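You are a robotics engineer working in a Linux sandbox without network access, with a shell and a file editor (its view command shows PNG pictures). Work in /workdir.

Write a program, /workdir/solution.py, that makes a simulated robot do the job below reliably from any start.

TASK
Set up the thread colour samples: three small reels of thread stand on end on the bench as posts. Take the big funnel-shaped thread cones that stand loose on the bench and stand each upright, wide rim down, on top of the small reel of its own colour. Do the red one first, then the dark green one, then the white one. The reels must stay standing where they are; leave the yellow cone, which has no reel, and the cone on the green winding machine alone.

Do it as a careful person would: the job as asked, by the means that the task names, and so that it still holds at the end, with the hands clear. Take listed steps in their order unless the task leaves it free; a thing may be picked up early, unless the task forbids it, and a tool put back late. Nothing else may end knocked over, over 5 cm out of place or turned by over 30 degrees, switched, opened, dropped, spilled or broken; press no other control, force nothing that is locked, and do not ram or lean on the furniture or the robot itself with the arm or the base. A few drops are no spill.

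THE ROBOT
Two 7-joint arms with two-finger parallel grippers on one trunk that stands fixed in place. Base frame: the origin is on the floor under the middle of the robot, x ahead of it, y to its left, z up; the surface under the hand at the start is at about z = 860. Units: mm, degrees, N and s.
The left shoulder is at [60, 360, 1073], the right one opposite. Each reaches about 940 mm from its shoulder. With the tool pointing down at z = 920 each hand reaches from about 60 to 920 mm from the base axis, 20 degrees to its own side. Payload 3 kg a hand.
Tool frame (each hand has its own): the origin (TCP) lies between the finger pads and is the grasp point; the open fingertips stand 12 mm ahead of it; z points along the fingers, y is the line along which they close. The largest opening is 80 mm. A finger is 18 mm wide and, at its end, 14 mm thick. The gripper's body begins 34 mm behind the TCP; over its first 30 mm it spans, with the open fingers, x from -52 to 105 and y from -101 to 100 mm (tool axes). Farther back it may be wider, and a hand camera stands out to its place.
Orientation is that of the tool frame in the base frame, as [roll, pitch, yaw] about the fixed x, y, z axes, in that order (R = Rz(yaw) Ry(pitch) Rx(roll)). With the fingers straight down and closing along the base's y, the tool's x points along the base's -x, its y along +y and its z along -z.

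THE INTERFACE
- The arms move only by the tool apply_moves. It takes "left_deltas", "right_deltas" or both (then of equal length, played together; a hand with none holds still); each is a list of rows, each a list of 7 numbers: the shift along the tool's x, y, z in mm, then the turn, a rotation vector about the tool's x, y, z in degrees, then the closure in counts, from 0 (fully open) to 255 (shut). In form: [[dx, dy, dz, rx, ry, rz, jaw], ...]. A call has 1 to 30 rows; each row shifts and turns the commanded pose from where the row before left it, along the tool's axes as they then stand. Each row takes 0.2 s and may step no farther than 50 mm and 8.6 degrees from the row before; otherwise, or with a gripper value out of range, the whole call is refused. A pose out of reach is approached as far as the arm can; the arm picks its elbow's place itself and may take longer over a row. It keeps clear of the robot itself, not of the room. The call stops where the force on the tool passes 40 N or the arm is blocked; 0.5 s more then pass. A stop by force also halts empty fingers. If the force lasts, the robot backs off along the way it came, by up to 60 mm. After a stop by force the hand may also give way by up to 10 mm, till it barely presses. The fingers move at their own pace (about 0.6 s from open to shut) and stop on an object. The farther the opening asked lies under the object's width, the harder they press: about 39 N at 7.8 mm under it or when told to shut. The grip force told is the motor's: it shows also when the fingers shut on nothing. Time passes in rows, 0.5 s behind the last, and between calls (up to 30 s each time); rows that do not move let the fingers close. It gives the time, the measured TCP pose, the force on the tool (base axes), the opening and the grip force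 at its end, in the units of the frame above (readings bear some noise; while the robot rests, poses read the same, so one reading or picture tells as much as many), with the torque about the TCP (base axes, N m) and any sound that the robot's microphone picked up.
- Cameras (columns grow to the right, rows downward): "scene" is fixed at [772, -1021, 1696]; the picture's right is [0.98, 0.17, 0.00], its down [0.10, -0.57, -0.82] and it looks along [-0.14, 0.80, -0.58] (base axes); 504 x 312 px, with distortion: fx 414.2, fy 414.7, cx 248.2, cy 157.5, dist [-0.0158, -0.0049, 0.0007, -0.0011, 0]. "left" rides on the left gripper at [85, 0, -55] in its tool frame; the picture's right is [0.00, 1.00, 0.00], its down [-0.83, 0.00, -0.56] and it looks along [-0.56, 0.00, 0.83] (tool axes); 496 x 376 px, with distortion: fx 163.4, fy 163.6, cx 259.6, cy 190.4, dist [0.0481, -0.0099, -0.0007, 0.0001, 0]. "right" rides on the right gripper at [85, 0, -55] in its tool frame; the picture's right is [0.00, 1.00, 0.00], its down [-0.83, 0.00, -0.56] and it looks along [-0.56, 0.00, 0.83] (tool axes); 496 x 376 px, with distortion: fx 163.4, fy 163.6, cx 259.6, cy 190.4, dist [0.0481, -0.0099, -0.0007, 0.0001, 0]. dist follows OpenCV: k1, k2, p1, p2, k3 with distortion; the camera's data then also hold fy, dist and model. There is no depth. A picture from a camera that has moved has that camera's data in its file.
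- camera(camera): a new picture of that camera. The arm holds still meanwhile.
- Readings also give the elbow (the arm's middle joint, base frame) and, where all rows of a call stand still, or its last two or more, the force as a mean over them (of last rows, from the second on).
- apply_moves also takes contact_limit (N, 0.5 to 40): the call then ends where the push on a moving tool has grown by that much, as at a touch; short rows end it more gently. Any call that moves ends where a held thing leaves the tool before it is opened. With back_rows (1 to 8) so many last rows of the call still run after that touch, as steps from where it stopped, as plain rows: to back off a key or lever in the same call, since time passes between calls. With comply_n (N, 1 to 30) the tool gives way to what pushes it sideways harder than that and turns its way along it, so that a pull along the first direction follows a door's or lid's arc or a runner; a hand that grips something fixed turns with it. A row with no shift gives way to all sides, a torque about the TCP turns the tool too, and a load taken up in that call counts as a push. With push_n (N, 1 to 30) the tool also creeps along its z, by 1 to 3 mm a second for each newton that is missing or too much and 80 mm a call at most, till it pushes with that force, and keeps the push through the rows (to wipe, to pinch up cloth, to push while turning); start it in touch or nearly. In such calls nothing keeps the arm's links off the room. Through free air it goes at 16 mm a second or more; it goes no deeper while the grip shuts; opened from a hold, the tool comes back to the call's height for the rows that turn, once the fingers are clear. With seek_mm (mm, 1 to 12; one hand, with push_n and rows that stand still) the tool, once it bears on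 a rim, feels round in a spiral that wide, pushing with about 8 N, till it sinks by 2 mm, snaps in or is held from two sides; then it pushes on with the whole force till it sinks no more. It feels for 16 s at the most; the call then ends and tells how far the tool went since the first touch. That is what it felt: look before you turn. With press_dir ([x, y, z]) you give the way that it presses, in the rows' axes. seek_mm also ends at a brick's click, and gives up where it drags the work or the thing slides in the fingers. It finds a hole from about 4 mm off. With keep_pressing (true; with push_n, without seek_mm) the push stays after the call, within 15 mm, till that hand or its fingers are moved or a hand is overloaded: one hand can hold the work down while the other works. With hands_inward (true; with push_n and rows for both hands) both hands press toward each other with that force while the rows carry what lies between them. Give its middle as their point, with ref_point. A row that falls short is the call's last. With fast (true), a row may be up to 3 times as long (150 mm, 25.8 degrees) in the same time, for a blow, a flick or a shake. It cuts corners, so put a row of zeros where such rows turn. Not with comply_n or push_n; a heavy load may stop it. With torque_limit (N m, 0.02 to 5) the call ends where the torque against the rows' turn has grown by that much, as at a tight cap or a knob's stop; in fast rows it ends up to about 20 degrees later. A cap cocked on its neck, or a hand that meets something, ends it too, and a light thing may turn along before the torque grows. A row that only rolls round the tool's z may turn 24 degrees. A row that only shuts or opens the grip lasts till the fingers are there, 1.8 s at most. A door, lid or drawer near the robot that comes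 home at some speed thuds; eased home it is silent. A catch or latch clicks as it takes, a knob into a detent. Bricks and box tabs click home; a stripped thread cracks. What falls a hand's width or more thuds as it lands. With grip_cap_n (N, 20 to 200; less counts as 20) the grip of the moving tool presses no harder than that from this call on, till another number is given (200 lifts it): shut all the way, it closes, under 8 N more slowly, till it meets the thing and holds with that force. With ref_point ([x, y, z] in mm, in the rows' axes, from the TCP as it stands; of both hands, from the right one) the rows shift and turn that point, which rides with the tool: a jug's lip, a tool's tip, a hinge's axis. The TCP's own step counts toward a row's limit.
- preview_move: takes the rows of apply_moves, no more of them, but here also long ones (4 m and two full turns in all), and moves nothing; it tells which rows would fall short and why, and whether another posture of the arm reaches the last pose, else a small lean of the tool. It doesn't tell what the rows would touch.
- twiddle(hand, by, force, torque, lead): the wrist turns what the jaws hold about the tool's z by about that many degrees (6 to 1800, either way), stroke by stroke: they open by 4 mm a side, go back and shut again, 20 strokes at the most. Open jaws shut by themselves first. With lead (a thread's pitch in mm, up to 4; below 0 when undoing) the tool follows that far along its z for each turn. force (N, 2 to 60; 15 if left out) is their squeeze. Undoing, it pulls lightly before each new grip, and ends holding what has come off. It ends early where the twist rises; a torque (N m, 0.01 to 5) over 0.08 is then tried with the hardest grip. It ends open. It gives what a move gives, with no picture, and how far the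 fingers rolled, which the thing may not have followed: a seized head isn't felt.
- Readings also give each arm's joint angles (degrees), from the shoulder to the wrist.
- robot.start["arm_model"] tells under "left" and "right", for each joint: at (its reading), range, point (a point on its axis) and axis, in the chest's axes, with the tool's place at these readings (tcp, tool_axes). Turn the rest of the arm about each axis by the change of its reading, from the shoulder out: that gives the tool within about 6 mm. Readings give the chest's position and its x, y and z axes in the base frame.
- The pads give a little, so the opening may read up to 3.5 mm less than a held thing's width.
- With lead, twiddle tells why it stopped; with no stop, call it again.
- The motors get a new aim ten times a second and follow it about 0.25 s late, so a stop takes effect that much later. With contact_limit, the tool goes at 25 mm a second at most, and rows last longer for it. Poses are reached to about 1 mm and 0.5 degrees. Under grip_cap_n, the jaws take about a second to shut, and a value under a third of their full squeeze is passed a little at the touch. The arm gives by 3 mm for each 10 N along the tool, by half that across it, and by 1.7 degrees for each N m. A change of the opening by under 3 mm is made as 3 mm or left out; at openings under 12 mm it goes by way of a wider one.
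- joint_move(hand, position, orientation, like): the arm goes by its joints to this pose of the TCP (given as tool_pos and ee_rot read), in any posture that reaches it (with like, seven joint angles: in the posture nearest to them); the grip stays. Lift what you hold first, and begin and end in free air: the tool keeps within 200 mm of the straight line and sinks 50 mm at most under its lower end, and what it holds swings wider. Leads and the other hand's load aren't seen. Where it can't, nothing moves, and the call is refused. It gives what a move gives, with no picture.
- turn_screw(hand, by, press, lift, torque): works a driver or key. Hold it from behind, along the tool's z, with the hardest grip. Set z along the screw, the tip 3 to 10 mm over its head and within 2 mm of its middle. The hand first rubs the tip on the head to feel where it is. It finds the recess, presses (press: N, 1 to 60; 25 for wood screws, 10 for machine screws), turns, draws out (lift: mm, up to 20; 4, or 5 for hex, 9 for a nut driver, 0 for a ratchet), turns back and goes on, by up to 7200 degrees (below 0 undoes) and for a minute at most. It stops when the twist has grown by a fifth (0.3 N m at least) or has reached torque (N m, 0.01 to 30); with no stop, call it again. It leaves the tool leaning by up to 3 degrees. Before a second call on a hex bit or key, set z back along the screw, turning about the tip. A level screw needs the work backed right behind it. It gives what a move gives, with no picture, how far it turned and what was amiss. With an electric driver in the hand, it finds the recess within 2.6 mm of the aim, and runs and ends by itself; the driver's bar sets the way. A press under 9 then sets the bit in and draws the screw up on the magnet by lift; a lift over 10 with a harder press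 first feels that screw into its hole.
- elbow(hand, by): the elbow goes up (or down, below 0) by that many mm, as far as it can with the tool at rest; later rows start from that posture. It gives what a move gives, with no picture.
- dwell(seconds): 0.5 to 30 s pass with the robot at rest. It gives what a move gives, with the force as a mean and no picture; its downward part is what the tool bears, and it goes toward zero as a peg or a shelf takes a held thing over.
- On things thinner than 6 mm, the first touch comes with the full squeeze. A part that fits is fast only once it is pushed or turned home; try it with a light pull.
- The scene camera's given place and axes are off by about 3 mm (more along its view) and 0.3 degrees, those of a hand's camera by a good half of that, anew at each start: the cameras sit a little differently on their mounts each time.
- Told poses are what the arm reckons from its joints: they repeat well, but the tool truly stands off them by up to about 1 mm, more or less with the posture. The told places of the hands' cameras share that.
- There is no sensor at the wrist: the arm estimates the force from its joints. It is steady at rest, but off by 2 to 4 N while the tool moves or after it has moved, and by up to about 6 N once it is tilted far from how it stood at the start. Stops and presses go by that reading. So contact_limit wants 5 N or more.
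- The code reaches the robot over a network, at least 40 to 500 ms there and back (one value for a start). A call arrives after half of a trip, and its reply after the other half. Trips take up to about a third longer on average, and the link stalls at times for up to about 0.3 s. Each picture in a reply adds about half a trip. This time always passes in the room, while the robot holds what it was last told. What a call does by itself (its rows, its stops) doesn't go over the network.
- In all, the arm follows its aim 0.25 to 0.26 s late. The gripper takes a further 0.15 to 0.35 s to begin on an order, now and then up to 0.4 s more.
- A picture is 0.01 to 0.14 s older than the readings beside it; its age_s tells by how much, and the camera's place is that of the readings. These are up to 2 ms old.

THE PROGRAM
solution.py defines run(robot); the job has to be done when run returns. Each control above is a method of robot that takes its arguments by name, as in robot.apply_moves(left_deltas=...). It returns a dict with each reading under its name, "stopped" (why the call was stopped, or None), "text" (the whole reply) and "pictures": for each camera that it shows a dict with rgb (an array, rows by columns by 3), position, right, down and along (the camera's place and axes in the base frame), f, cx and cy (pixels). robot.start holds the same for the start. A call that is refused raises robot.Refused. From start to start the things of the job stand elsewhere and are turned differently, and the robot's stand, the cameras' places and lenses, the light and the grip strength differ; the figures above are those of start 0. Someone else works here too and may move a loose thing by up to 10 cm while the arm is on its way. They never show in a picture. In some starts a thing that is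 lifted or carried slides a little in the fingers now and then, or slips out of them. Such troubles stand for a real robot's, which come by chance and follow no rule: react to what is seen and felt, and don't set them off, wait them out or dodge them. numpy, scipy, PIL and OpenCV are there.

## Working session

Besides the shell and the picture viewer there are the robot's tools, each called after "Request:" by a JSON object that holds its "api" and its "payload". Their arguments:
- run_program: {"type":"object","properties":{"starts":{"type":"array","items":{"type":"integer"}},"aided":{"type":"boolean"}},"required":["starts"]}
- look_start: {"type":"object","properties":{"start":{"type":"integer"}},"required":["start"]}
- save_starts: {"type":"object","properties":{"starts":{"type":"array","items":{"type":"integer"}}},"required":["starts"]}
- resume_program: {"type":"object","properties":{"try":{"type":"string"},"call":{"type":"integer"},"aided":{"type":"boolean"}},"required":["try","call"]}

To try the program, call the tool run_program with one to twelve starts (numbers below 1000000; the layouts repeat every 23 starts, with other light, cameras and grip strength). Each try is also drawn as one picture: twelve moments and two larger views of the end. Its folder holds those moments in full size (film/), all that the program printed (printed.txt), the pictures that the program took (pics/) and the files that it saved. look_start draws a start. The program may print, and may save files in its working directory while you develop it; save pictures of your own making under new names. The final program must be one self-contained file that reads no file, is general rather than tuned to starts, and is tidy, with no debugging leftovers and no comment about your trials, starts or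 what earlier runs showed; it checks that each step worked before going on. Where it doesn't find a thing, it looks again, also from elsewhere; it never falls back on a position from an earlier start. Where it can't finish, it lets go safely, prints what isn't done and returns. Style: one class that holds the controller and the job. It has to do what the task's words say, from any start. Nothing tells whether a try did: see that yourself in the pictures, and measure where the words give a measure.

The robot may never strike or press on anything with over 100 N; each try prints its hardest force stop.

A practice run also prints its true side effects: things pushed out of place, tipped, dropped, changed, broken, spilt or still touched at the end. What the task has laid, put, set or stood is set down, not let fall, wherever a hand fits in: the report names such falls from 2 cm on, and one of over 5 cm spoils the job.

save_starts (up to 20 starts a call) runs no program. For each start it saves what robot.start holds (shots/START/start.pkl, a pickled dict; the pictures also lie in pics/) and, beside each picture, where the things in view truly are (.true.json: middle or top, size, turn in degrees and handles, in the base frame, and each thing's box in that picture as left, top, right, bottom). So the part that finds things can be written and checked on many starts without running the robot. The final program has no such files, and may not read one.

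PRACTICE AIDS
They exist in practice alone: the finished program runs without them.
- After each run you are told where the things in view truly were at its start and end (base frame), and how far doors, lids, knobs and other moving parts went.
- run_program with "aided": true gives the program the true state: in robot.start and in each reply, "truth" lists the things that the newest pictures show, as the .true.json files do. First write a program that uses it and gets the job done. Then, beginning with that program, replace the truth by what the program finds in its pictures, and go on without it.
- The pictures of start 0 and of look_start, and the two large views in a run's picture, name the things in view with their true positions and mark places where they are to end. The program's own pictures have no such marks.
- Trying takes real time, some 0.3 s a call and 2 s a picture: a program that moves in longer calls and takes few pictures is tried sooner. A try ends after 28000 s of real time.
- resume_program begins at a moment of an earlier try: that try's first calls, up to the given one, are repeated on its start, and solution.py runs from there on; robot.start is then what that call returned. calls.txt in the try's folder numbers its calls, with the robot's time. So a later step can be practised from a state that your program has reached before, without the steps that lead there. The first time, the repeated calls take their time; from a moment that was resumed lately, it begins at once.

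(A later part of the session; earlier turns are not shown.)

View /workdir/runs/006_start5/film.png

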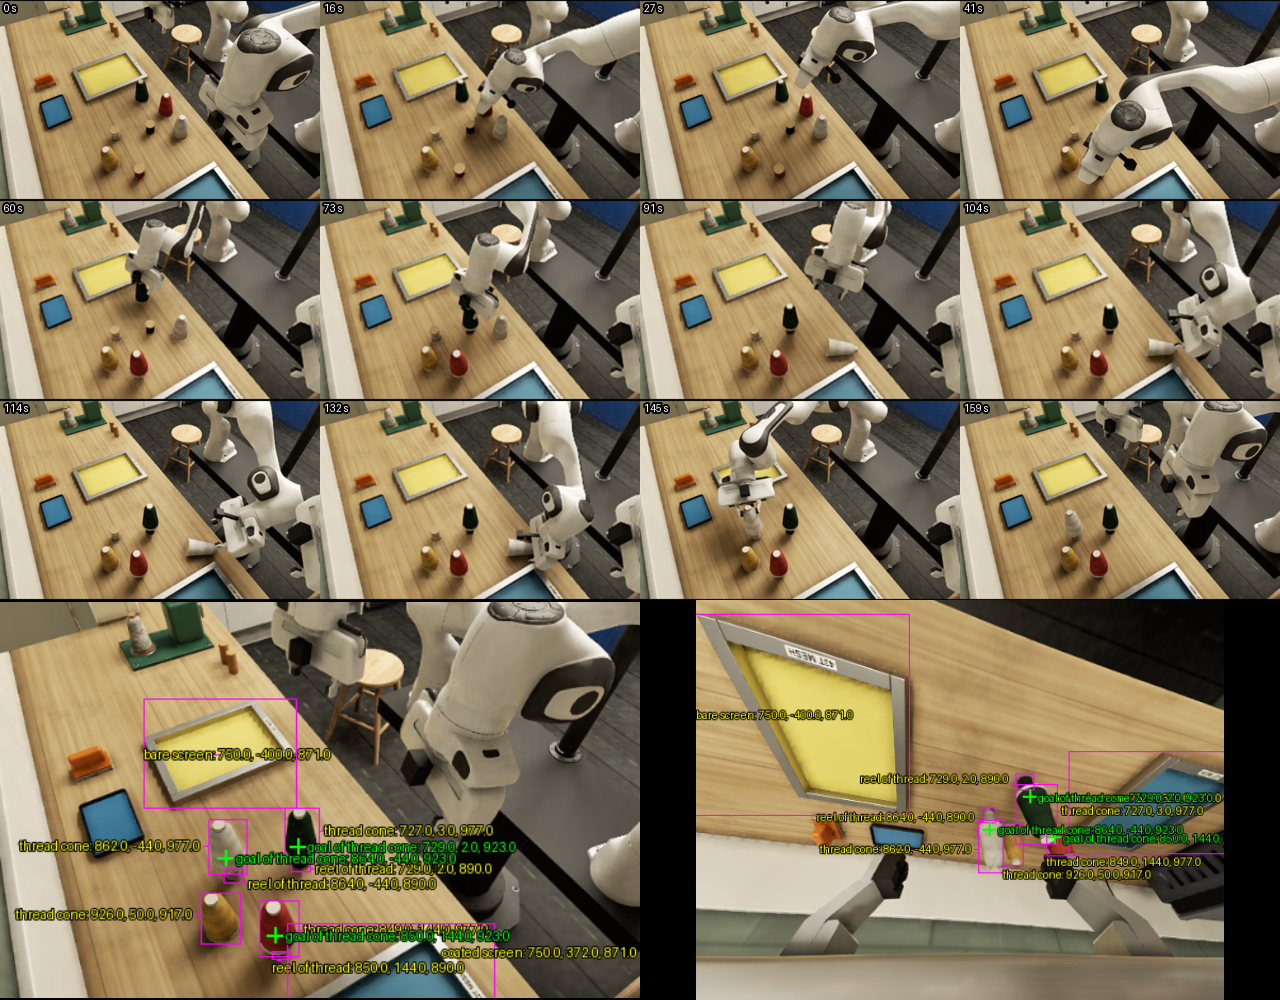

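Request:
{"api": "run_program", "payload": {"starts": [6,7,8,9,10,11,12,13,14,15,16,17], "aided": true}}

```text
start 6: the program ran to its end; ended at 118 s after 63 calls; force stops 0; side effects: none; picture: runs/007_start6/film.png
truly, at the start (base frame, mm): thread cone middle [594.0, -52.0, 917.0], turned -17.0 degrees; reel of thread middle [835.0, 59.0, 890.0], turned -153.0 degrees; thread cone middle [772.0, -190.0, 917.0], turned 37.0 degrees; reel of thread middle [719.0, -16.0, 890.0], turned -7.0 degrees; thread cone middle [781.0, 158.0, 917.0], turned 164.0 degrees; reel of thread middle [842.0, -83.0, 890.0], turned 41.0 degrees; coated screen middle [750.0, 370.0, 871.0], turned -90.0 degrees
truly, at the end (base frame, mm): thread cone middle [834.0, 58.0, 977.0], turned -13.0 degrees; reel of thread middle [835.0, 59.0, 890.0], turned -153.0 degrees; thread cone middle [718.0, -17.0, 977.0], turned 40.0 degrees; reel of thread middle [719.0, -16.0, 890.0], turned -7.0 degrees; thread cone middle [844.0, -84.0, 977.0], turned 165.0 degrees; reel of thread middle [842.0, -83.0, 890.0], turned 41.0 degrees; coated screen middle [750.0, 370.0, 871.0], turned -90.0 degrees; bare screen middle [750.0, -400.0, 871.0], turned -90.0 degrees
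PLAN 4s red up left [20. 88.  0.  0.] head -38 cpu 0.1
PLAN 41s green up right [20. 88.  0.  0.] head 13 cpu 0.1
PLAN 76s white up right [39. 88.  0.  0.] head 6 cpu 0.1
All three cones stand on their reels.
cpu 7.3 clock 115.2

start 7: the program ran to its end; ended at 125 s after 88 calls; force stops 0; side effects: thread cone tipped; picture: runs/007_start7/film.png
truly, at the start (base frame, mm): thread cone middle [630.0, -70.0, 917.0], turned 172.0 degrees; reel of thread middle [676.0, 104.0, 890.0], turned 2.0 degrees; thread cone middle [656.0, 29.0, 917.0], turned 175.0 degrees; reel of thread middle [912.0, -76.0, 890.0], turned -60.0 degrees; thread cone middle [576.0, 180.0, 917.0], turned 180.0 degrees; reel of thread middle [814.0, -115.0, 890.0], turned -108.0 degrees
truly, at the end (base frame, mm): thread cone middle [678.0, 102.0, 977.0], turned 164.0 degrees; reel of thread middle [677.0, 104.0, 890.0], turned 3.0 degrees; thread cone middle [730.0, 49.0, 884.0], turned 11.0 degrees; reel of thread middle [912.0, -76.0, 890.0], turned -60.0 degrees; thread cone middle [568.0, 185.0, 917.0], turned -175.0 degrees; reel of thread middle [814.0, -115.0, 890.0], turned -108.0 degrees; thread cone middle [886.0, 100.0, 917.0], turned 180.0 degrees; bare screen middle [800.0, -350.0, 871.0], turned -90.0 degrees; coated screen middle [800.0, 420.0, 871.0], turned -90.0 degrees
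PLAN 5s red up right [20. 88.  0.  0.] head 27 cpu 0.1
PLAN 40s green up right [39. 88.  0.  0.] head 63 cpu 0.1
STOP 58.4 stopped in row 14 (right hand): the held thing left the tool; the commanded pose
The green cone: the cone slipped out of the fingers.
PLAN 63s red up right [20. 88.  0.  0.] head 121 cpu 0.1
The green cone: no clear grasp takes the green cone where it belongs.
The green cone: no clear grasp takes the green cone where it belongs.
The green cone: no clear grasp takes the green cone where it belongs.
The green cone: no clear grasp takes the green cone where it belongs.
The green cone: no clear grasp takes the green cone where it belongs.
The green cone: no clear grasp takes the green cone where it belongs.
The green cone: no clear grasp takes the green cone where it belongs.
The green cone: no clear grasp takes the green cone where it belongs.
The green cone: no clear grasp takes the green cone where it belongs.
Not done: the green cone, the white cone.
cpu 11.6 clock 123.3

start 8: the program ran to its end; ended at 94 s after 63 calls; force stops 0; side effects: none; picture: runs/007_start8/film.png
truly, at the start (base frame, mm): thread cone middle [545.0, 81.0, 917.0], turned -11.0 degrees; reel of thread middle [894.0, 150.0, 890.0], turned -144.0 degrees; thread cone middle [863.0, -32.0, 917.0], turned -30.0 degrees; reel of thread middle [764.0, 13.0, 890.0], turned 145.0 degrees; thread cone middle [587.0, -19.0, 917.0], turned 2.0 degrees; reel of thread middle [877.0, -150.0, 890.0], turned 95.0 degrees; coated screen middle [750.0, 420.0, 871.0], turned -90.0 degrees; bare screen middle [750.0, -350.0, 871.0], turned -90.0 degrees
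truly, at the end (base frame, mm): thread cone middle [894.0, 150.0, 977.0], turned -7.0 degrees; reel of thread middle [894.0, 150.0, 890.0], turned -144.0 degrees; thread cone middle [765.0, 13.0, 977.0], turned -30.0 degrees; reel of thread middle [764.0, 13.0, 890.0], turned 145.0 degrees; thread cone middle [878.0, -149.0, 977.0], turned 4.0 degrees; reel of thread middle [877.0, -150.0, 890.0], turned 95.0 degrees; bare screen middle [750.0, -350.0, 871.0], turned -90.0 degrees; coated screen middle [750.0, 420.0, 871.0], turned -90.0 degrees
PLAN 4s red up left [27. 88.  0.  0.] head -30 cpu 0.1
PLAN 32s green up right [27. 88.  0.  0.] head 22 cpu 0.1
PLAN 61s white up right [27. 88.  0.  0.] head 33 cpu 0.1
All three cones stand on their reels.
cpu 7.6 clock 92.8

start 9: the program ran to its end; ended at 139 s after 94 calls; force stops 0; side effects: none; picture: runs/007_start9/film.png
truly, at the start (base frame, mm): thread cone middle [847.0, -157.0, 917.0], turned 138.0 degrees; reel of thread middle [922.0, 50.0, 890.0], turned 173.0 degrees; thread cone middle [600.0, -96.0, 917.0], turned -78.0 degrees; reel of thread middle [804.0, 6.0, 890.0], turned -20.0 degrees; thread cone middle [592.0, 130.0, 917.0], turned 22.0 degrees; reel of thread middle [896.0, -45.0, 890.0], turned -149.0 degrees; coated screen middle [800.0, 370.0, 871.0], turned -90.0 degrees
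truly, at the end (base frame, mm): thread cone middle [923.0, 48.0, 977.0], turned 162.0 degrees; reel of thread middle [922.0, 50.0, 890.0], turned 173.0 degrees; thread cone middle [799.0, 5.0, 977.0], turned -78.0 degrees; reel of thread middle [804.0, 6.0, 890.0], turned -20.0 degrees; thread cone middle [896.0, -44.0, 977.0], turned -20.0 degrees; reel of thread middle [896.0, -45.0, 890.0], turned -149.0 degrees; coated screen middle [800.0, 370.0, 871.0], turned -90.0 degrees; bare screen middle [800.0, -400.0, 871.0], turned -90.0 degrees
truly, parts that move: exposure unit power switch slides from 0 (shut) to 16 (open) mm: -0 at the start, -0 to -0 on the way, -0 at the end
PLAN 4s red up right [20. 88.  0.  0.] head 14 via [ 790. -140.  860.] up cpu 1.2
PLAN 32s red up left [45. 88.  0.  0.] head -47 cpu 0.1
PLAN 62s green up right [20. 88.  0.  0.] head 26 cpu 0.1
PLAN 70s green up right [20. 88.  0.  0.] head 19 cpu 0.1
PLAN 105s white up right [39. 88.  0.  0.] head 43 cpu 0.1
All three cones stand on their reels.
cpu 11.4 clock 138.3

start 10: the program ran to its end; ended at 81 s after 64 calls; force stops 0; side effects: none; picture: runs/007_start10/film.png
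truly, at the start (base frame, mm): thread cone middle [724.0, -105.0, 917.0], turned 30.0 degrees; reel of thread middle [889.0, -94.0, 890.0], turned 27.0 degrees; thread cone middle [560.0, -147.0, 917.0], turned 106.0 degrees; reel of thread middle [642.0, -111.0, 890.0], turned -4.0 degrees; thread cone middle [607.0, 64.0, 917.0], turned 126.0 degrees; reel of thread middle [816.0, -180.0, 890.0], turned 177.0 degrees
truly, at the end (base frame, mm): thread cone middle [888.0, -95.0, 977.0], turned 27.0 degrees; reel of thread middle [889.0, -94.0, 890.0], turned 27.0 degrees; thread cone middle [643.0, -109.0, 977.0], turned 106.0 degrees; reel of thread middle [642.0, -111.0, 890.0], turned -4.0 degrees; thread cone middle [818.0, -180.0, 977.0], turned 122.0 degrees; reel of thread middle [816.0, -180.0, 890.0], turned 177.0 degrees; coated screen middle [750.0, 320.0, 871.0], turned -90.0 degrees; thread cone middle [868.0, 0.0, 917.0], turned 180.0 degrees; bare screen middle [750.0, -450.0, 871.0], turned -90.0 degrees
truly, parts that move: exposure unit power switch slides from 0 (shut) to 16 (open) mm: -0 at the start, -0 to -0 on the way, -0 at the end
PLAN 3s red up right [33. 88.  0.  0.] head 41 cpu 0.1
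PLAN 29s green up right [20. 88.  0.  0.] head 23 cpu 0.1
PLAN 52s white up right [20. 88.  0.  0.] head 38 cpu 0.1
All three cones stand on their reels.
cpu 6.8 clock 80.8

start 11: the program ran to its end; ended at 106 s after 68 calls; force stops 0; side effects: none; picture: runs/007_start11/film.png
truly, at the start (base frame, mm): thread cone middle [723.0, 158.0, 917.0], turned 145.0 degrees; reel of thread middle [654.0, 71.0, 890.0], turned -135.0 degrees; thread cone middle [647.0, -164.0, 917.0], turned 54.0 degrees; reel of thread middle [648.0, -27.0, 890.0], turned -1.0 degrees; thread cone middle [567.0, 98.0, 917.0], turned -126.0 degrees; reel of thread middle [791.0, -146.0, 890.0], turned -152.0 degrees; bare screen middle [750.0, -400.0, 871.0], turned -90.0 degrees
truly, at the end (base frame, mm): thread cone middle [653.0, 69.0, 977.0], turned 138.0 degrees; reel of thread middle [654.0, 71.0, 890.0], turned -135.0 degrees; thread cone middle [646.0, -28.0, 977.0], turned 71.0 degrees; reel of thread middle [648.0, -27.0, 890.0], turned -1.0 degrees; thread cone middle [792.0, -145.0, 977.0], turned -134.0 degrees; reel of thread middle [791.0, -146.0, 890.0], turned -152.0 degrees; coated screen middle [750.0, 370.0, 871.0], turned -90.0 degrees; thread cone middle [883.0, 50.0, 917.0], turned 180.0 degrees; bare screen middle [750.0, -400.0, 871.0], turned -90.0 degrees
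truly, parts that move: exposure unit power switch slides from 0 (shut) to 16 (open) mm: -0 at the start, -0 to -0 on the way, -0 at the end
PLAN 3s red up left [20. 88.  0.  0.] head -17 cpu 0.1
PLAN 11s red up right [20. 88.  0.  0.] head 33 cpu 0.1
PLAN 19s red up right [20. 88.  0.  0.] head 31 cpu 0.1
PLAN 44s green up right [20. 88.  0.  0.] head 18 cpu 0.1
PLAN 70s white up right [27. 88.  0.  0.] head 12 cpu 0.1
All three cones stand on their reels.
cpu 7.9 clock 105.1

start 12: the program ran to its end; ended at 177 s after 136 calls; force stops 0; side effects: none; picture: runs/007_start12/film.png
truly, at the start (base frame, mm): thread cone middle [598.0, 42.0, 917.0], turned -53.0 degrees; reel of thread middle [878.0, 158.0, 890.0], turned 10.0 degrees; thread cone middle [557.0, -126.0, 917.0], turned 43.0 degrees; reel of thread middle [760.0, 1.0, 890.0], turned 36.0 degrees; thread cone middle [584.0, 141.0, 917.0], turned 166.0 degrees; reel of thread middle [827.0, -31.0, 890.0], turned -15.0 degrees; coated screen middle [750.0, 370.0, 871.0], turned -90.0 degrees; bare screen middle [750.0, -400.0, 871.0], turned -90.0 degrees
truly, at the end (base frame, mm): thread cone middle [880.0, 152.0, 977.0], turned -28.0 degrees; reel of thread middle [878.0, 159.0, 890.0], turned 10.0 degrees; thread cone middle [758.0, -1.0, 977.0], turned 45.0 degrees; reel of thread middle [760.0, 1.0, 890.0], turned 36.0 degrees; thread cone middle [829.0, -30.0, 977.0], turned 123.0 degrees; reel of thread middle [827.0, -31.0, 890.0], turned -15.0 degrees; coated screen middle [750.0, 370.0, 871.0], turned -90.0 degrees; bare screen middle [750.0, -400.0, 871.0], turned -90.0 degrees
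truly, parts that move: exposure unit power switch slides from 0 (shut) to 16 (open) mm: -0 at the start, -0 to -0 on the way, -0 at the end
PLAN 4s red up left [20. 88.  0.  0.] head 49 cpu 0.1
The red cone: the cone slid too far in the fingers.
PLAN 29s red up left [20. 88.  0.  0.] head 49 cpu 0.1
STOP 41.4 stopped in row 9 (left hand): the held thing left the tool; the commanded pose i
The red cone: the cone slipped out of the fingers.
PLAN 45s red LYING left [85. 64.  3.  0.] head -133 cpu 0.2
PLAN 96s green up left [20. 88.  0.  0.] head -44 cpu 0.1
STOP 110.0 stopped in row 11 (left hand): the held thing left the tool; the commanded pose 
The green cone: the left hand did not arrive: stopped in row 11 (left hand): the held thing left the tool; the commanded pose is now the measured one.
While putting the cone down: the cone slipped out of the fingers.
PLAN 115s green up right [20. 88.  0.  0.] head 30 cpu 0.1
PLAN 144s white up right [20. 88.  0.  0.] head 43 cpu 0.1
All three cones stand on their reels.
cpu 15.1 clock 176.7

start 13: the program ran to its end; ended at 91 s after 76 calls; force stops 0; side effects: thread cone tipped; white thread tipped; green thread tipped; white thread was pushed out of place; green thread was pushed out of place; picture: runs/007_start13/film.png
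truly, at the start (base frame, mm): thread cone middle [595.0, -57.0, 917.0], turned -16.0 degrees; reel of thread middle [695.0, 116.0, 890.0], turned -18.0 degrees; thread cone middle [663.0, -168.0, 917.0], turned -4.0 degrees; reel of thread middle [720.0, -73.0, 890.0], turned 106.0 degrees; thread cone middle [536.0, 105.0, 917.0], turned -174.0 degrees; reel of thread middle [795.0, -132.0, 890.0], turned -125.0 degrees; bare screen middle [750.0, -400.0, 871.0], turned -90.0 degrees
truly, at the end (base frame, mm): thread cone middle [697.0, 115.0, 977.0], turned -11.0 degrees; reel of thread middle [695.0, 116.0, 890.0], turned -18.0 degrees; thread cone middle [892.0, -83.0, 884.0], turned -122.0 degrees; reel of thread middle [726.0, -51.0, 880.0], turned 63.0 degrees; thread cone middle [536.0, 105.0, 917.0], turned -174.0 degrees; reel of thread middle [973.0, -292.0, 880.0], turned 176.0 degrees; coated screen middle [750.0, 370.0, 871.0], turned -90.0 degrees; bare screen middle [750.0, -400.0, 871.0], turned -90.0 degrees
PLAN 4s red up left [20. 88.  0.  0.] head -38 cpu 0.1
PLAN 35s green up left [20. 88.  0.  0.] head -41 cpu 0.1
The green cone: no clear grasp takes the green cone where it belongs.
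The green cone: no clear grasp takes the green cone where it belongs.
The green cone: no clear grasp takes the green cone where it belongs.
The green cone: no clear grasp takes the green cone where it belongs.
The green cone: no clear grasp takes the green cone where it belongs.
The green cone: no clear grasp takes the green cone where it belongs.
The green cone: no clear grasp takes the green cone where it belongs.
The green cone: no clear grasp takes the green cone where it belongs.
The green cone: no clear grasp takes the green cone where it belongs.
Not done: the green cone, the white cone.
cpu 12.3 clock 89.7

start 14: the program ran to its end; ended at 92 s after 64 calls; force stops 0; side effects: none; picture: runs/007_start14/film.png
truly, at the start (base frame, mm): thread cone middle [589.0, -151.0, 917.0], turned 106.0 degrees; reel of thread middle [791.0, 155.0, 890.0], turned -21.0 degrees; thread cone middle [696.0, -176.0, 917.0], turned 96.0 degrees; reel of thread middle [583.0, 60.0, 890.0], turned -12.0 degrees; thread cone middle [707.0, 136.0, 917.0], turned 22.0 degrees; reel of thread middle [897.0, 32.0, 890.0], turned -59.0 degrees; bare screen middle [750.0, -400.0, 871.0], turned -90.0 degrees
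truly, at the end (base frame, mm): thread cone middle [795.0, 155.0, 977.0], turned 104.0 degrees; reel of thread middle [791.0, 155.0, 890.0], turned -21.0 degrees; thread cone middle [583.0, 60.0, 977.0], turned 99.0 degrees; reel of thread middle [583.0, 60.0, 890.0], turned -12.0 degrees; thread cone middle [901.0, 33.0, 977.0], turned 39.0 degrees; reel of thread middle [897.0, 32.0, 890.0], turned -59.0 degrees; coated screen middle [750.0, 370.0, 871.0], turned -90.0 degrees; bare screen middle [750.0, -400.0, 871.0], turned -90.0 degrees; thread cone middle [960.0, 118.0, 917.0], turned 180.0 degrees
PLAN 4s red up left [20. 88.  0.  0.] head -44 cpu 0.1
PLAN 31s green up right [20. 88.  0.  0.] head 16 cpu 0.1
PLAN 58s white up left [39. 88.  0.  0.] head -39 cpu 0.1
All three cones stand on their reels.
cpu 7.3 clock 91.3

start 15: the program ran to its end; ended at 421 s after 354 calls; force stops 0; side effects: thread cone tipped; thread cone on the floor; thread cone was dropped, not set down; picture: runs/007_start15/film.png
truly, at the start (base frame, mm): thread cone middle [783.0, -130.0, 917.0], turned -106.0 degrees; reel of thread middle [785.0, 62.0, 890.0], turned 65.0 degrees; thread cone middle [666.0, -191.0, 917.0], turned 166.0 degrees; reel of thread middle [698.0, 29.0, 890.0], turned 64.0 degrees; thread cone middle [658.0, 108.0, 917.0], turned -77.0 degrees; reel of thread middle [897.0, -165.0, 890.0], turned -142.0 degrees; coated screen middle [800.0, 320.0, 871.0], turned -90.0 degrees
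truly, at the end (base frame, mm): thread cone middle [783.0, 64.0, 977.0], turned -84.0 degrees; reel of thread middle [785.0, 62.0, 890.0], turned 65.0 degrees; thread cone middle [696.0, 26.0, 977.0], turned -166.0 degrees; reel of thread middle [707.0, 21.0, 890.0], turned 61.0 degrees; thread cone middle [310.0, -158.0, 24.0], turned -122.0 degrees; reel of thread middle [897.0, -165.0, 890.0], turned -142.0 degrees; coated screen middle [800.0, 320.0, 871.0], turned -90.0 degrees
truly, parts that move: exposure unit power switch slides from 0 (shut) to 16 (open) mm: -0 at the start, -0 to -0 on the way, -0 at the end
PLAN 4s red up right [20. 88.  0.  0.] head -12 cpu 0.1
PLAN 32s green up left [20. 88.  0.  0.] head -42 cpu 0.1
STOP 51.9 stopped in row 12 (left hand): the held thing left the tool; the commanded pose 
The green cone: the cone slipped out of the fingers.
PLAN 55s green up right [20. 88.  0.  0.] head 32 cpu 0.1
PLAN 83s white up right [27. 88.  0.  0.] head -42 cpu 0.1
STOP 97.8 stopped in row 11 (right hand): the held thing left the tool; the commanded pose
The white cone: the cone slipped out of the fingers.
The white cone: cannot find the white cone.
The white cone: cannot find the white cone.
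The white cone: cannot find the white cone.
The white cone: cannot find the white cone.
The white cone: cannot find the white cone.
The white cone: cannot find the white cone.
The white cone: cannot find the white cone.
The white cone: cannot find the white cone.
The white cone: cannot find the white cone.
Not done: the white cone.
cpu 80.8 clock 420.1

start 16: the program ran to its end; ended at 127 s after 68 calls; force stops 0; side effects: none; picture: runs/007_start16/film.png
truly, at the start (base frame, mm): thread cone middle [821.0, 116.0, 917.0], turned -141.0 degrees; reel of thread middle [885.0, 14.0, 890.0], turned -139.0 degrees; thread cone middle [610.0, -141.0, 917.0], turned -3.0 degrees; reel of thread middle [626.0, -42.0, 890.0], turned 143.0 degrees; thread cone middle [678.0, 159.0, 917.0], turned 135.0 degrees; reel of thread middle [693.0, -98.0, 890.0], turned 96.0 degrees; bare screen middle [800.0, -350.0, 871.0], turned -90.0 degrees; coated screen middle [800.0, 420.0, 871.0], turned -90.0 degrees
truly, at the end (base frame, mm): thread cone middle [885.0, 15.0, 977.0], turned -180.0 degrees; reel of thread middle [885.0, 14.0, 890.0], turned -139.0 degrees; thread cone middle [627.0, -42.0, 977.0], turned 1.0 degrees; reel of thread middle [626.0, -42.0, 890.0], turned 143.0 degrees; thread cone middle [696.0, -101.0, 977.0], turned -158.0 degrees; reel of thread middle [693.0, -98.0, 890.0], turned 96.0 degrees; bare screen middle [800.0, -350.0, 871.0], turned -90.0 degrees; coated screen middle [800.0, 420.0, 871.0], turned -90.0 degrees
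PLAN 4s red up left [39. 88.  0.  0.] head 22 cpu 0.1
PLAN 38s green up right [20. 88.  0.  0.] head 22 cpu 0.1
PLAN 46s green up left [20. 88.  0.  0.] head -46 cpu 0.1
PLAN 80s white up right [20. 88.  0.  0.] head 40 cpu 0.1
All three cones stand on their reels.
cpu 8.8 clock 125.6

start 17: the program ran to its end; ended at 120 s after 67 calls; force stops 0; side effects: none; picture: runs/007_start17/film.png
truly, at the start (base frame, mm): thread cone middle [779.0, 107.0, 917.0], turned 134.0 degrees; reel of thread middle [879.0, 42.0, 890.0], turned 1.0 degrees; thread cone middle [625.0, -159.0, 917.0], turned -119.0 degrees; reel of thread middle [846.0, -143.0, 890.0], turned -30.0 degrees; thread cone middle [629.0, 73.0, 917.0], turned 58.0 degrees; reel of thread middle [897.0, -220.0, 890.0], turned -117.0 degrees; coated screen middle [750.0, 320.0, 871.0], turned -90.0 degrees
truly, at the end (base frame, mm): thread cone middle [881.0, 42.0, 977.0], turned -140.0 degrees; reel of thread middle [879.0, 42.0, 890.0], turned 1.0 degrees; thread cone middle [844.0, -144.0, 977.0], turned -117.0 degrees; reel of thread middle [846.0, -143.0, 890.0], turned -30.0 degrees; thread cone middle [897.0, -218.0, 977.0], turned 82.0 degrees; reel of thread middle [897.0, -220.0, 890.0], turned -117.0 degrees; coated screen middle [750.0, 320.0, 871.0], turned -90.0 degrees; bare screen middle [750.0, -450.0, 871.0], turned -90.0 degrees
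truly, parts that move: exposure unit power switch slides from 0 (shut) to 16 (open) mm: -0 at the start, -0 to -0 on the way, -0 at the end
PLAN 5s red up left [33. 88.  0.  0.] head -19 cpu 0.1
PLAN 14s red up left [33. 88.  0.  0.] head -118 cpu 0.1
PLAN 44s green up right [20. 88.  0.  0.] head 20 cpu 0.1
PLAN 78s white up right [39. 88.  0.  0.] head 37 cpu 0.1
All three cones stand on their reels.
cpu 7.9 clock 118.2
```

```bash
cd /workdir; sed -n '/PLAN 35s/,$p' runs/007_start13/trace.txt | cut -c1-250 | head -34; echo; grep -h -B3 "left the tool" runs/00[67]*/trace.txt | grep -v LOOK | cut -c1-150
```

```text
>>> PLAN 35s green up left [20. 88.  0.  0.] head -41 cpu 0.1
    39.9 l rows 14 [665.9, -171.8, 1006.1] [-179.8, 19.8, 138.9] q[31, 42, 15, 74, -13, 46, 7] w79.7 F[-1.3, 0.2, 0.1] 
LOOK6 l 0.1s cg(3,-3,0) 0.98/1.0 cy(5,-2,0) 0.98/0.6 rg(3,-2,0) 0.99/0.8 rw(2,-2,0) 0.96/1.0 
    41.4 l rows  1 [665.1, -171.2, 994.0] [-179.8, 19.9, 138.9] q[31, 42, 15, 75, -13, 44, 7] w79.7 F[-1.3, 0.2, 2.0] 
    44.2 l rows 10 [666.0, -171.6, 947.8] [179.8, 20.2, 138.5] q[31, 46, 14, 76, -14, 40, 7] w79.7 F[-0.5, -0.7, 2.8] 
LOOK7 l 0.1s cg(3,-2,0) 0.88/1.0 cy~0.95/0.1 rg(3,-2,0) 0.96/1.0 rw(1,-2,0) 0.87/1.0 
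    46.6 l rows  1 [666.1, -171.5, 948.1] [179.9, 20.2, 138.5] q[31, 46, 14, 76, -14, 40, 7] w43.2 F[-0.4, -0.5, 2.4] 
    48.0 l rows  3 [665.7, -171.5, 972.9] [179.9, 20.2, 138.5] q[31, 44, 14, 76, -14, 42, 7] w43.2 F[0.4, -1.5, -4.0] 
    51.9 l rows 14 [724.2, -76.3, 1033.5] [179.8, 20.3, 140.8] q[22, 38, 15, 77, -10, 46, -2] w43.2 F[-0.5, -0.7, -1.3] 
LOOK8 l/s 0.3s cr(2,-2,0) 1.00/0.6 cg(1,-1,0)t7/0 HELD 0.80/1.0 cy(4,-2,0) 0.99/1.7 cw(0,1,0) 0.92/1.0 rg(3,-2,0) 0.96/0.9 rw(1,-2,0) 0.95/0.5 
    54.6 l rows  4 [723.3, -74.8, 1018.6] [179.9, 26.7, 140.5] q[21, 36, 15, 85, -10, 34, -2] w43.2 F[0.6, -1.0, 0.6] 
    57.3 l rows 16 [723.1, -74.1, 1010.9] [179.9, 26.5, 140.5] q[21, 36, 15, 85, -10, 33, -2] w43.2 F[0.0, -0.4, 2.5] stopped in row 8 (left hand): the force on the tool changed by as much as w
    59.2 l rows 11 [722.8, -74.3, 1009.8] [179.9, 26.5, 140.5] q[21, 36, 15, 86, -10, 33, -2] w43.2 F[-0.3, 0.2, 2.0] stopped in row 5 (left hand): the force on the tool changed by as much as w
LOOK9 l 0.1s cg(2,-2,-0)t6/4 HELD 0.86/1.0 cy(5,-2,0) 1.00/1.0 rg(5,-3,-1)t0/3 0.99/0.5 
    61.2 l rows  1 [722.8, -74.3, 1009.8] [179.9, 26.5, 140.5] q[21, 36, 15, 86, -10, 33, -2] w80.1 F[-0.3, 0.3, 1.7] 
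    63.1 l rows  5 [723.1, -74.5, 1067.4] [179.9, 26.5, 140.5] q[20, 33, 16, 82, -8, 40, -2] w80.1 F[-0.4, 0.7, -1.1] 
LOOK10 l 0.3s cg~-0.08/1.0 cy(5,-2,0) 1.00/1.0 rg(197,-54,10)t0/90 -0.11/0.5 rw~0.00/1.0 MISSING [('cone', 'green'), ('reel', 'white')]
LOOK11 l/r/s 1.0s cr(1,-1,0) 0.99/1.2 cg(3,1,0)t98/97 -0.12/2.8 cy(5,-2,0) 0.97/2.7 cw(-1,1,0) 0.84/2.0 rr~0.97/0.4 rg~0.60/2.0 rw~-0.00/2.1 MISSING [('reel', 'white')]
>>> The green cone: no clear grasp takes the green cone where it belongs.
    67.4 l rows  2 [723.0, -74.4, 1090.3] [179.9, 26.5, 140.5] q[20, 32, 16, 80, -8, 42, -3] w80.1 F[0.0, 1.4, -2.1] 
LOOK12 l/r/s 0.4s cr(0,-0,0) 0.99/1.2 cg(4,-0,0)t98/97 0.95/1.7 cy(4,-2,0) 0.98/2.7 cw(-1,1,0) 0.84/2.0 rr~0.96/0.4 rw~-0.00/2.1 MISSING [('reel', 'white')]
>>> The green cone: no clear grasp takes the green cone where it belongs.
LOOK13 l/r/s 0.4s cr(-0,-0,0) 0.99/1.2 cg(5,-1,0)t98/97 0.95/1.7 cy(4,-2,0) 0.98/2.7 cw(-1,2,0) 0.85/2.0 rr~0.95/0.4 rw~-0.00/2.0 MISSING [('reel', 'white')]
>>> The green cone: no clear grasp takes the green cone where it belongs.
LOOK14 l/r/s 0.4s cr(-1,0,0) 0.99/1.2 cg(5,-1,0)t98/97 0.95/1.7 cy(4,-2,0) 0.98/2.7 cw(-1,2,0) 0.84/2.0 rr~0.95/0.4 rw~-0.00/2.0 MISSING [('reel', 'white')]
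>>> The green cone: no clear grasp takes the green cone where it belongs.
LOOK15 l/r/s 0.4s cr(-1,0,0) 0.99/1.2 cg(5,-1,0)t98/97 0.95/1.7 cy(4,-2,0) 0.98/2.7 cw(-2,2,0) 0.85/2.0 rr~0.95/0.4 rw~-0.00/2.0 MISSING [('reel', 'white')]
>>> The green cone: no clear grasp takes the green cone where it belongs.
LOOK16 l/r/s 0.5s cr(-1,1,0) 0.99/1.2 cg(5,-1,0)t98/97 0.96/1.7 cy(4,-2,0) 0.98/2.7 cw(-2,2,0) 0.84/2.0 rr~0.95/0.4 rw~-0.00/2.0 MISSING [('reel', 'white')]
>>> The green cone: no clear grasp takes the green cone where it belongs.
LOOK17 l/r/s 0.4s cr(-1,1,0) 0.99/1.2 cg(5,-1,0)t98/97 0.95/1.7 cy(4,-2,0) 0.98/2.7 cw(-2,2,0) 0.84/2.0 rr~0.96/0.4 rw~-0.00/2.0 MISSING [('reel', 'white')]
>>> The green cone: no clear grasp takes the green cone where it belongs.
LOOK18 l/r/s 0.5s cr(-1,1,0) 0.99/1.2 cg(5,-1,0)t98/97 0.96/1.7 cy(4,-1,0) 0.99/2.7 cw(-2,2,0) 0.85/2.0 rr~0.96/0.4 rw~-0.00/2.0 MISSING [('reel', 'white')]
>>> The green cone: no clear grasp takes the green cone where it belongs.

    19.4 r rows  1 [917.6, -26.5, 948.0] [179.7, 45.3, -153.1] q[16, 71, 11, 42, -5, 23, -8] w44.8 F[2.1, 0.8, 2.7] 
    20.8 r rows  3 [917.5, -26.3, 972.8] [179.9, 45.2, -152.9] q[16, 68, 11, 43, -5, 24, -7] w44.8 F[-1.1, 0.5, -3.8] 
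    22.6 r rows 21 [918.0, -26.4, 1034.5] [179.8, 45.2, -153.0] q[16, 64, 11, 41, -5, 30, -7] w24.6 F[0.0, -0.4, -0.1] stopped in row 4 (right hand): 
--
    84.9 r rows  1 [624.8, 71.8, 948.1] [179.9, 26.9, -148.9] q[32, 27, 5, 110, -15, 17, 18] w45.2 F[1.5, 1.2, 2.8] 
    86.1 r rows  3 [624.7, 71.3, 973.0] [179.9, 26.9, -148.9] q[31, 25, 6, 109, -14, 20, 17] w45.2 F[2.4, 1.9, 1.0] 
    87.9 r rows 33 [596.8, 50.7, 1044.0] [179.8, 26.8, -148.9] q[29, 13, 8, 115, -10, 26, 14] w0.0 F[2.1, 1.8, 1.7] stopped in row 5 (right hand): the
--
    37.4 l rows  1 [601.1, 37.8, 948.6] [179.9, 20.1, -131.0] q[24, 22, 11, 109, -31, 52, 104] w43.2 F[0.1, 0.5, 0.8] 
    38.6 l rows  3 [600.9, 37.7, 973.4] [179.8, 20.2, -131.1] q[24, 20, 12, 108, -30, 54, 103] w43.2 F[-1.6, 1.0, -2.1] 
    41.4 l rows 17 [709.8, 88.4, 1003.0] [-179.8, 19.8, -158.5] q[13, 25, 13, 99, -28, 46, 64] w0.0 F[-1.7, 2.7, 0.2] stopped in row 9 (left hand): th
--
   105.6 l rows  1 [557.1, -126.6, 948.2] [179.6, 19.8, 135.5] q[32, 26, 13, 109, -12, 26, 8] w44.9 F[-2.9, 2.5, -1.0] 
   106.8 l rows  3 [556.6, -126.8, 973.1] [179.7, 19.8, 135.5] q[31, 24, 14, 108, -11, 29, 8] w44.9 F[-0.9, 2.2, -1.8] 
   110.0 l rows 14 [678.8, -11.8, 1019.2] [179.7, 20.0, 133.4] q[16, 25, 17, 99, -2, 37, -15] w35.1 F[-0.9, 3.6, -0.2] stopped in row 11 (left hand): 
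>>> The green cone: the left hand did not arrive: stopped in row 11 (left hand): the held thing left the tool; the commanded pose is now the measured 
--
    47.3 l rows  1 [666.6, -192.0, 947.6] [-179.9, 20.2, 137.9] q[37, 48, 7, 71, -8, 41, 4] w44.5 F[2.3, 1.0, 3.1] 
    48.6 l rows  3 [666.4, -191.7, 971.6] [180.0, 20.1, 137.9] q[37, 46, 7, 70, -7, 44, 4] w44.5 F[1.4, 2.2, -0.4] 
    51.9 l rows 15 [692.2, -13.1, 1035.0] [-179.6, 19.9, 154.4] q[28, 25, 3, 96, -4, 40, 8] w0.0 F[1.0, 0.2, 2.4] stopped in row 12 (left hand): the h
--
    93.6 r rows  1 [657.5, 108.6, 947.6] [179.9, 27.3, 137.9] q[48, 45, -6, 72, -26, 64, 98] w43.3 F[0.5, -0.3, 0.4] 
    94.9 r rows  3 [657.7, 109.3, 972.8] [-180.0, 27.3, 138.0] q[48, 44, -6, 70, -26, 66, 96] w43.3 F[1.1, 0.6, -0.4] 
    97.8 r rows 26 [636.3, -30.8, 1058.7] [-179.8, 27.4, 144.3] q[42, 17, -8, 102, -29, 56, 86] w23.0 F[1.1, -0.5, 0.9] stopped in row 11 (right hand)
--
    52.9 r rows  1 [657.9, 28.4, 947.9] [-179.6, 38.9, -116.8] q[-4, 34, 40, 112, 14, 8, -52] w43.7 F[0.6, 1.8, 0.9] 
    54.5 r rows  3 [657.8, 28.5, 973.0] [-179.7, 38.9, -116.8] q[-5, 31, 41, 112, 14, 11, -51] w43.7 F[0.6, 0.4, 0.5] 
    58.4 r rows 19 [819.3, -14.8, 1016.8] [179.7, 39.2, -145.4] q[16, 41, 10, 82, 5, 20, -17] w19.7 F[1.3, 0.8, 1.5] stopped in row 14 (right hand): t
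```

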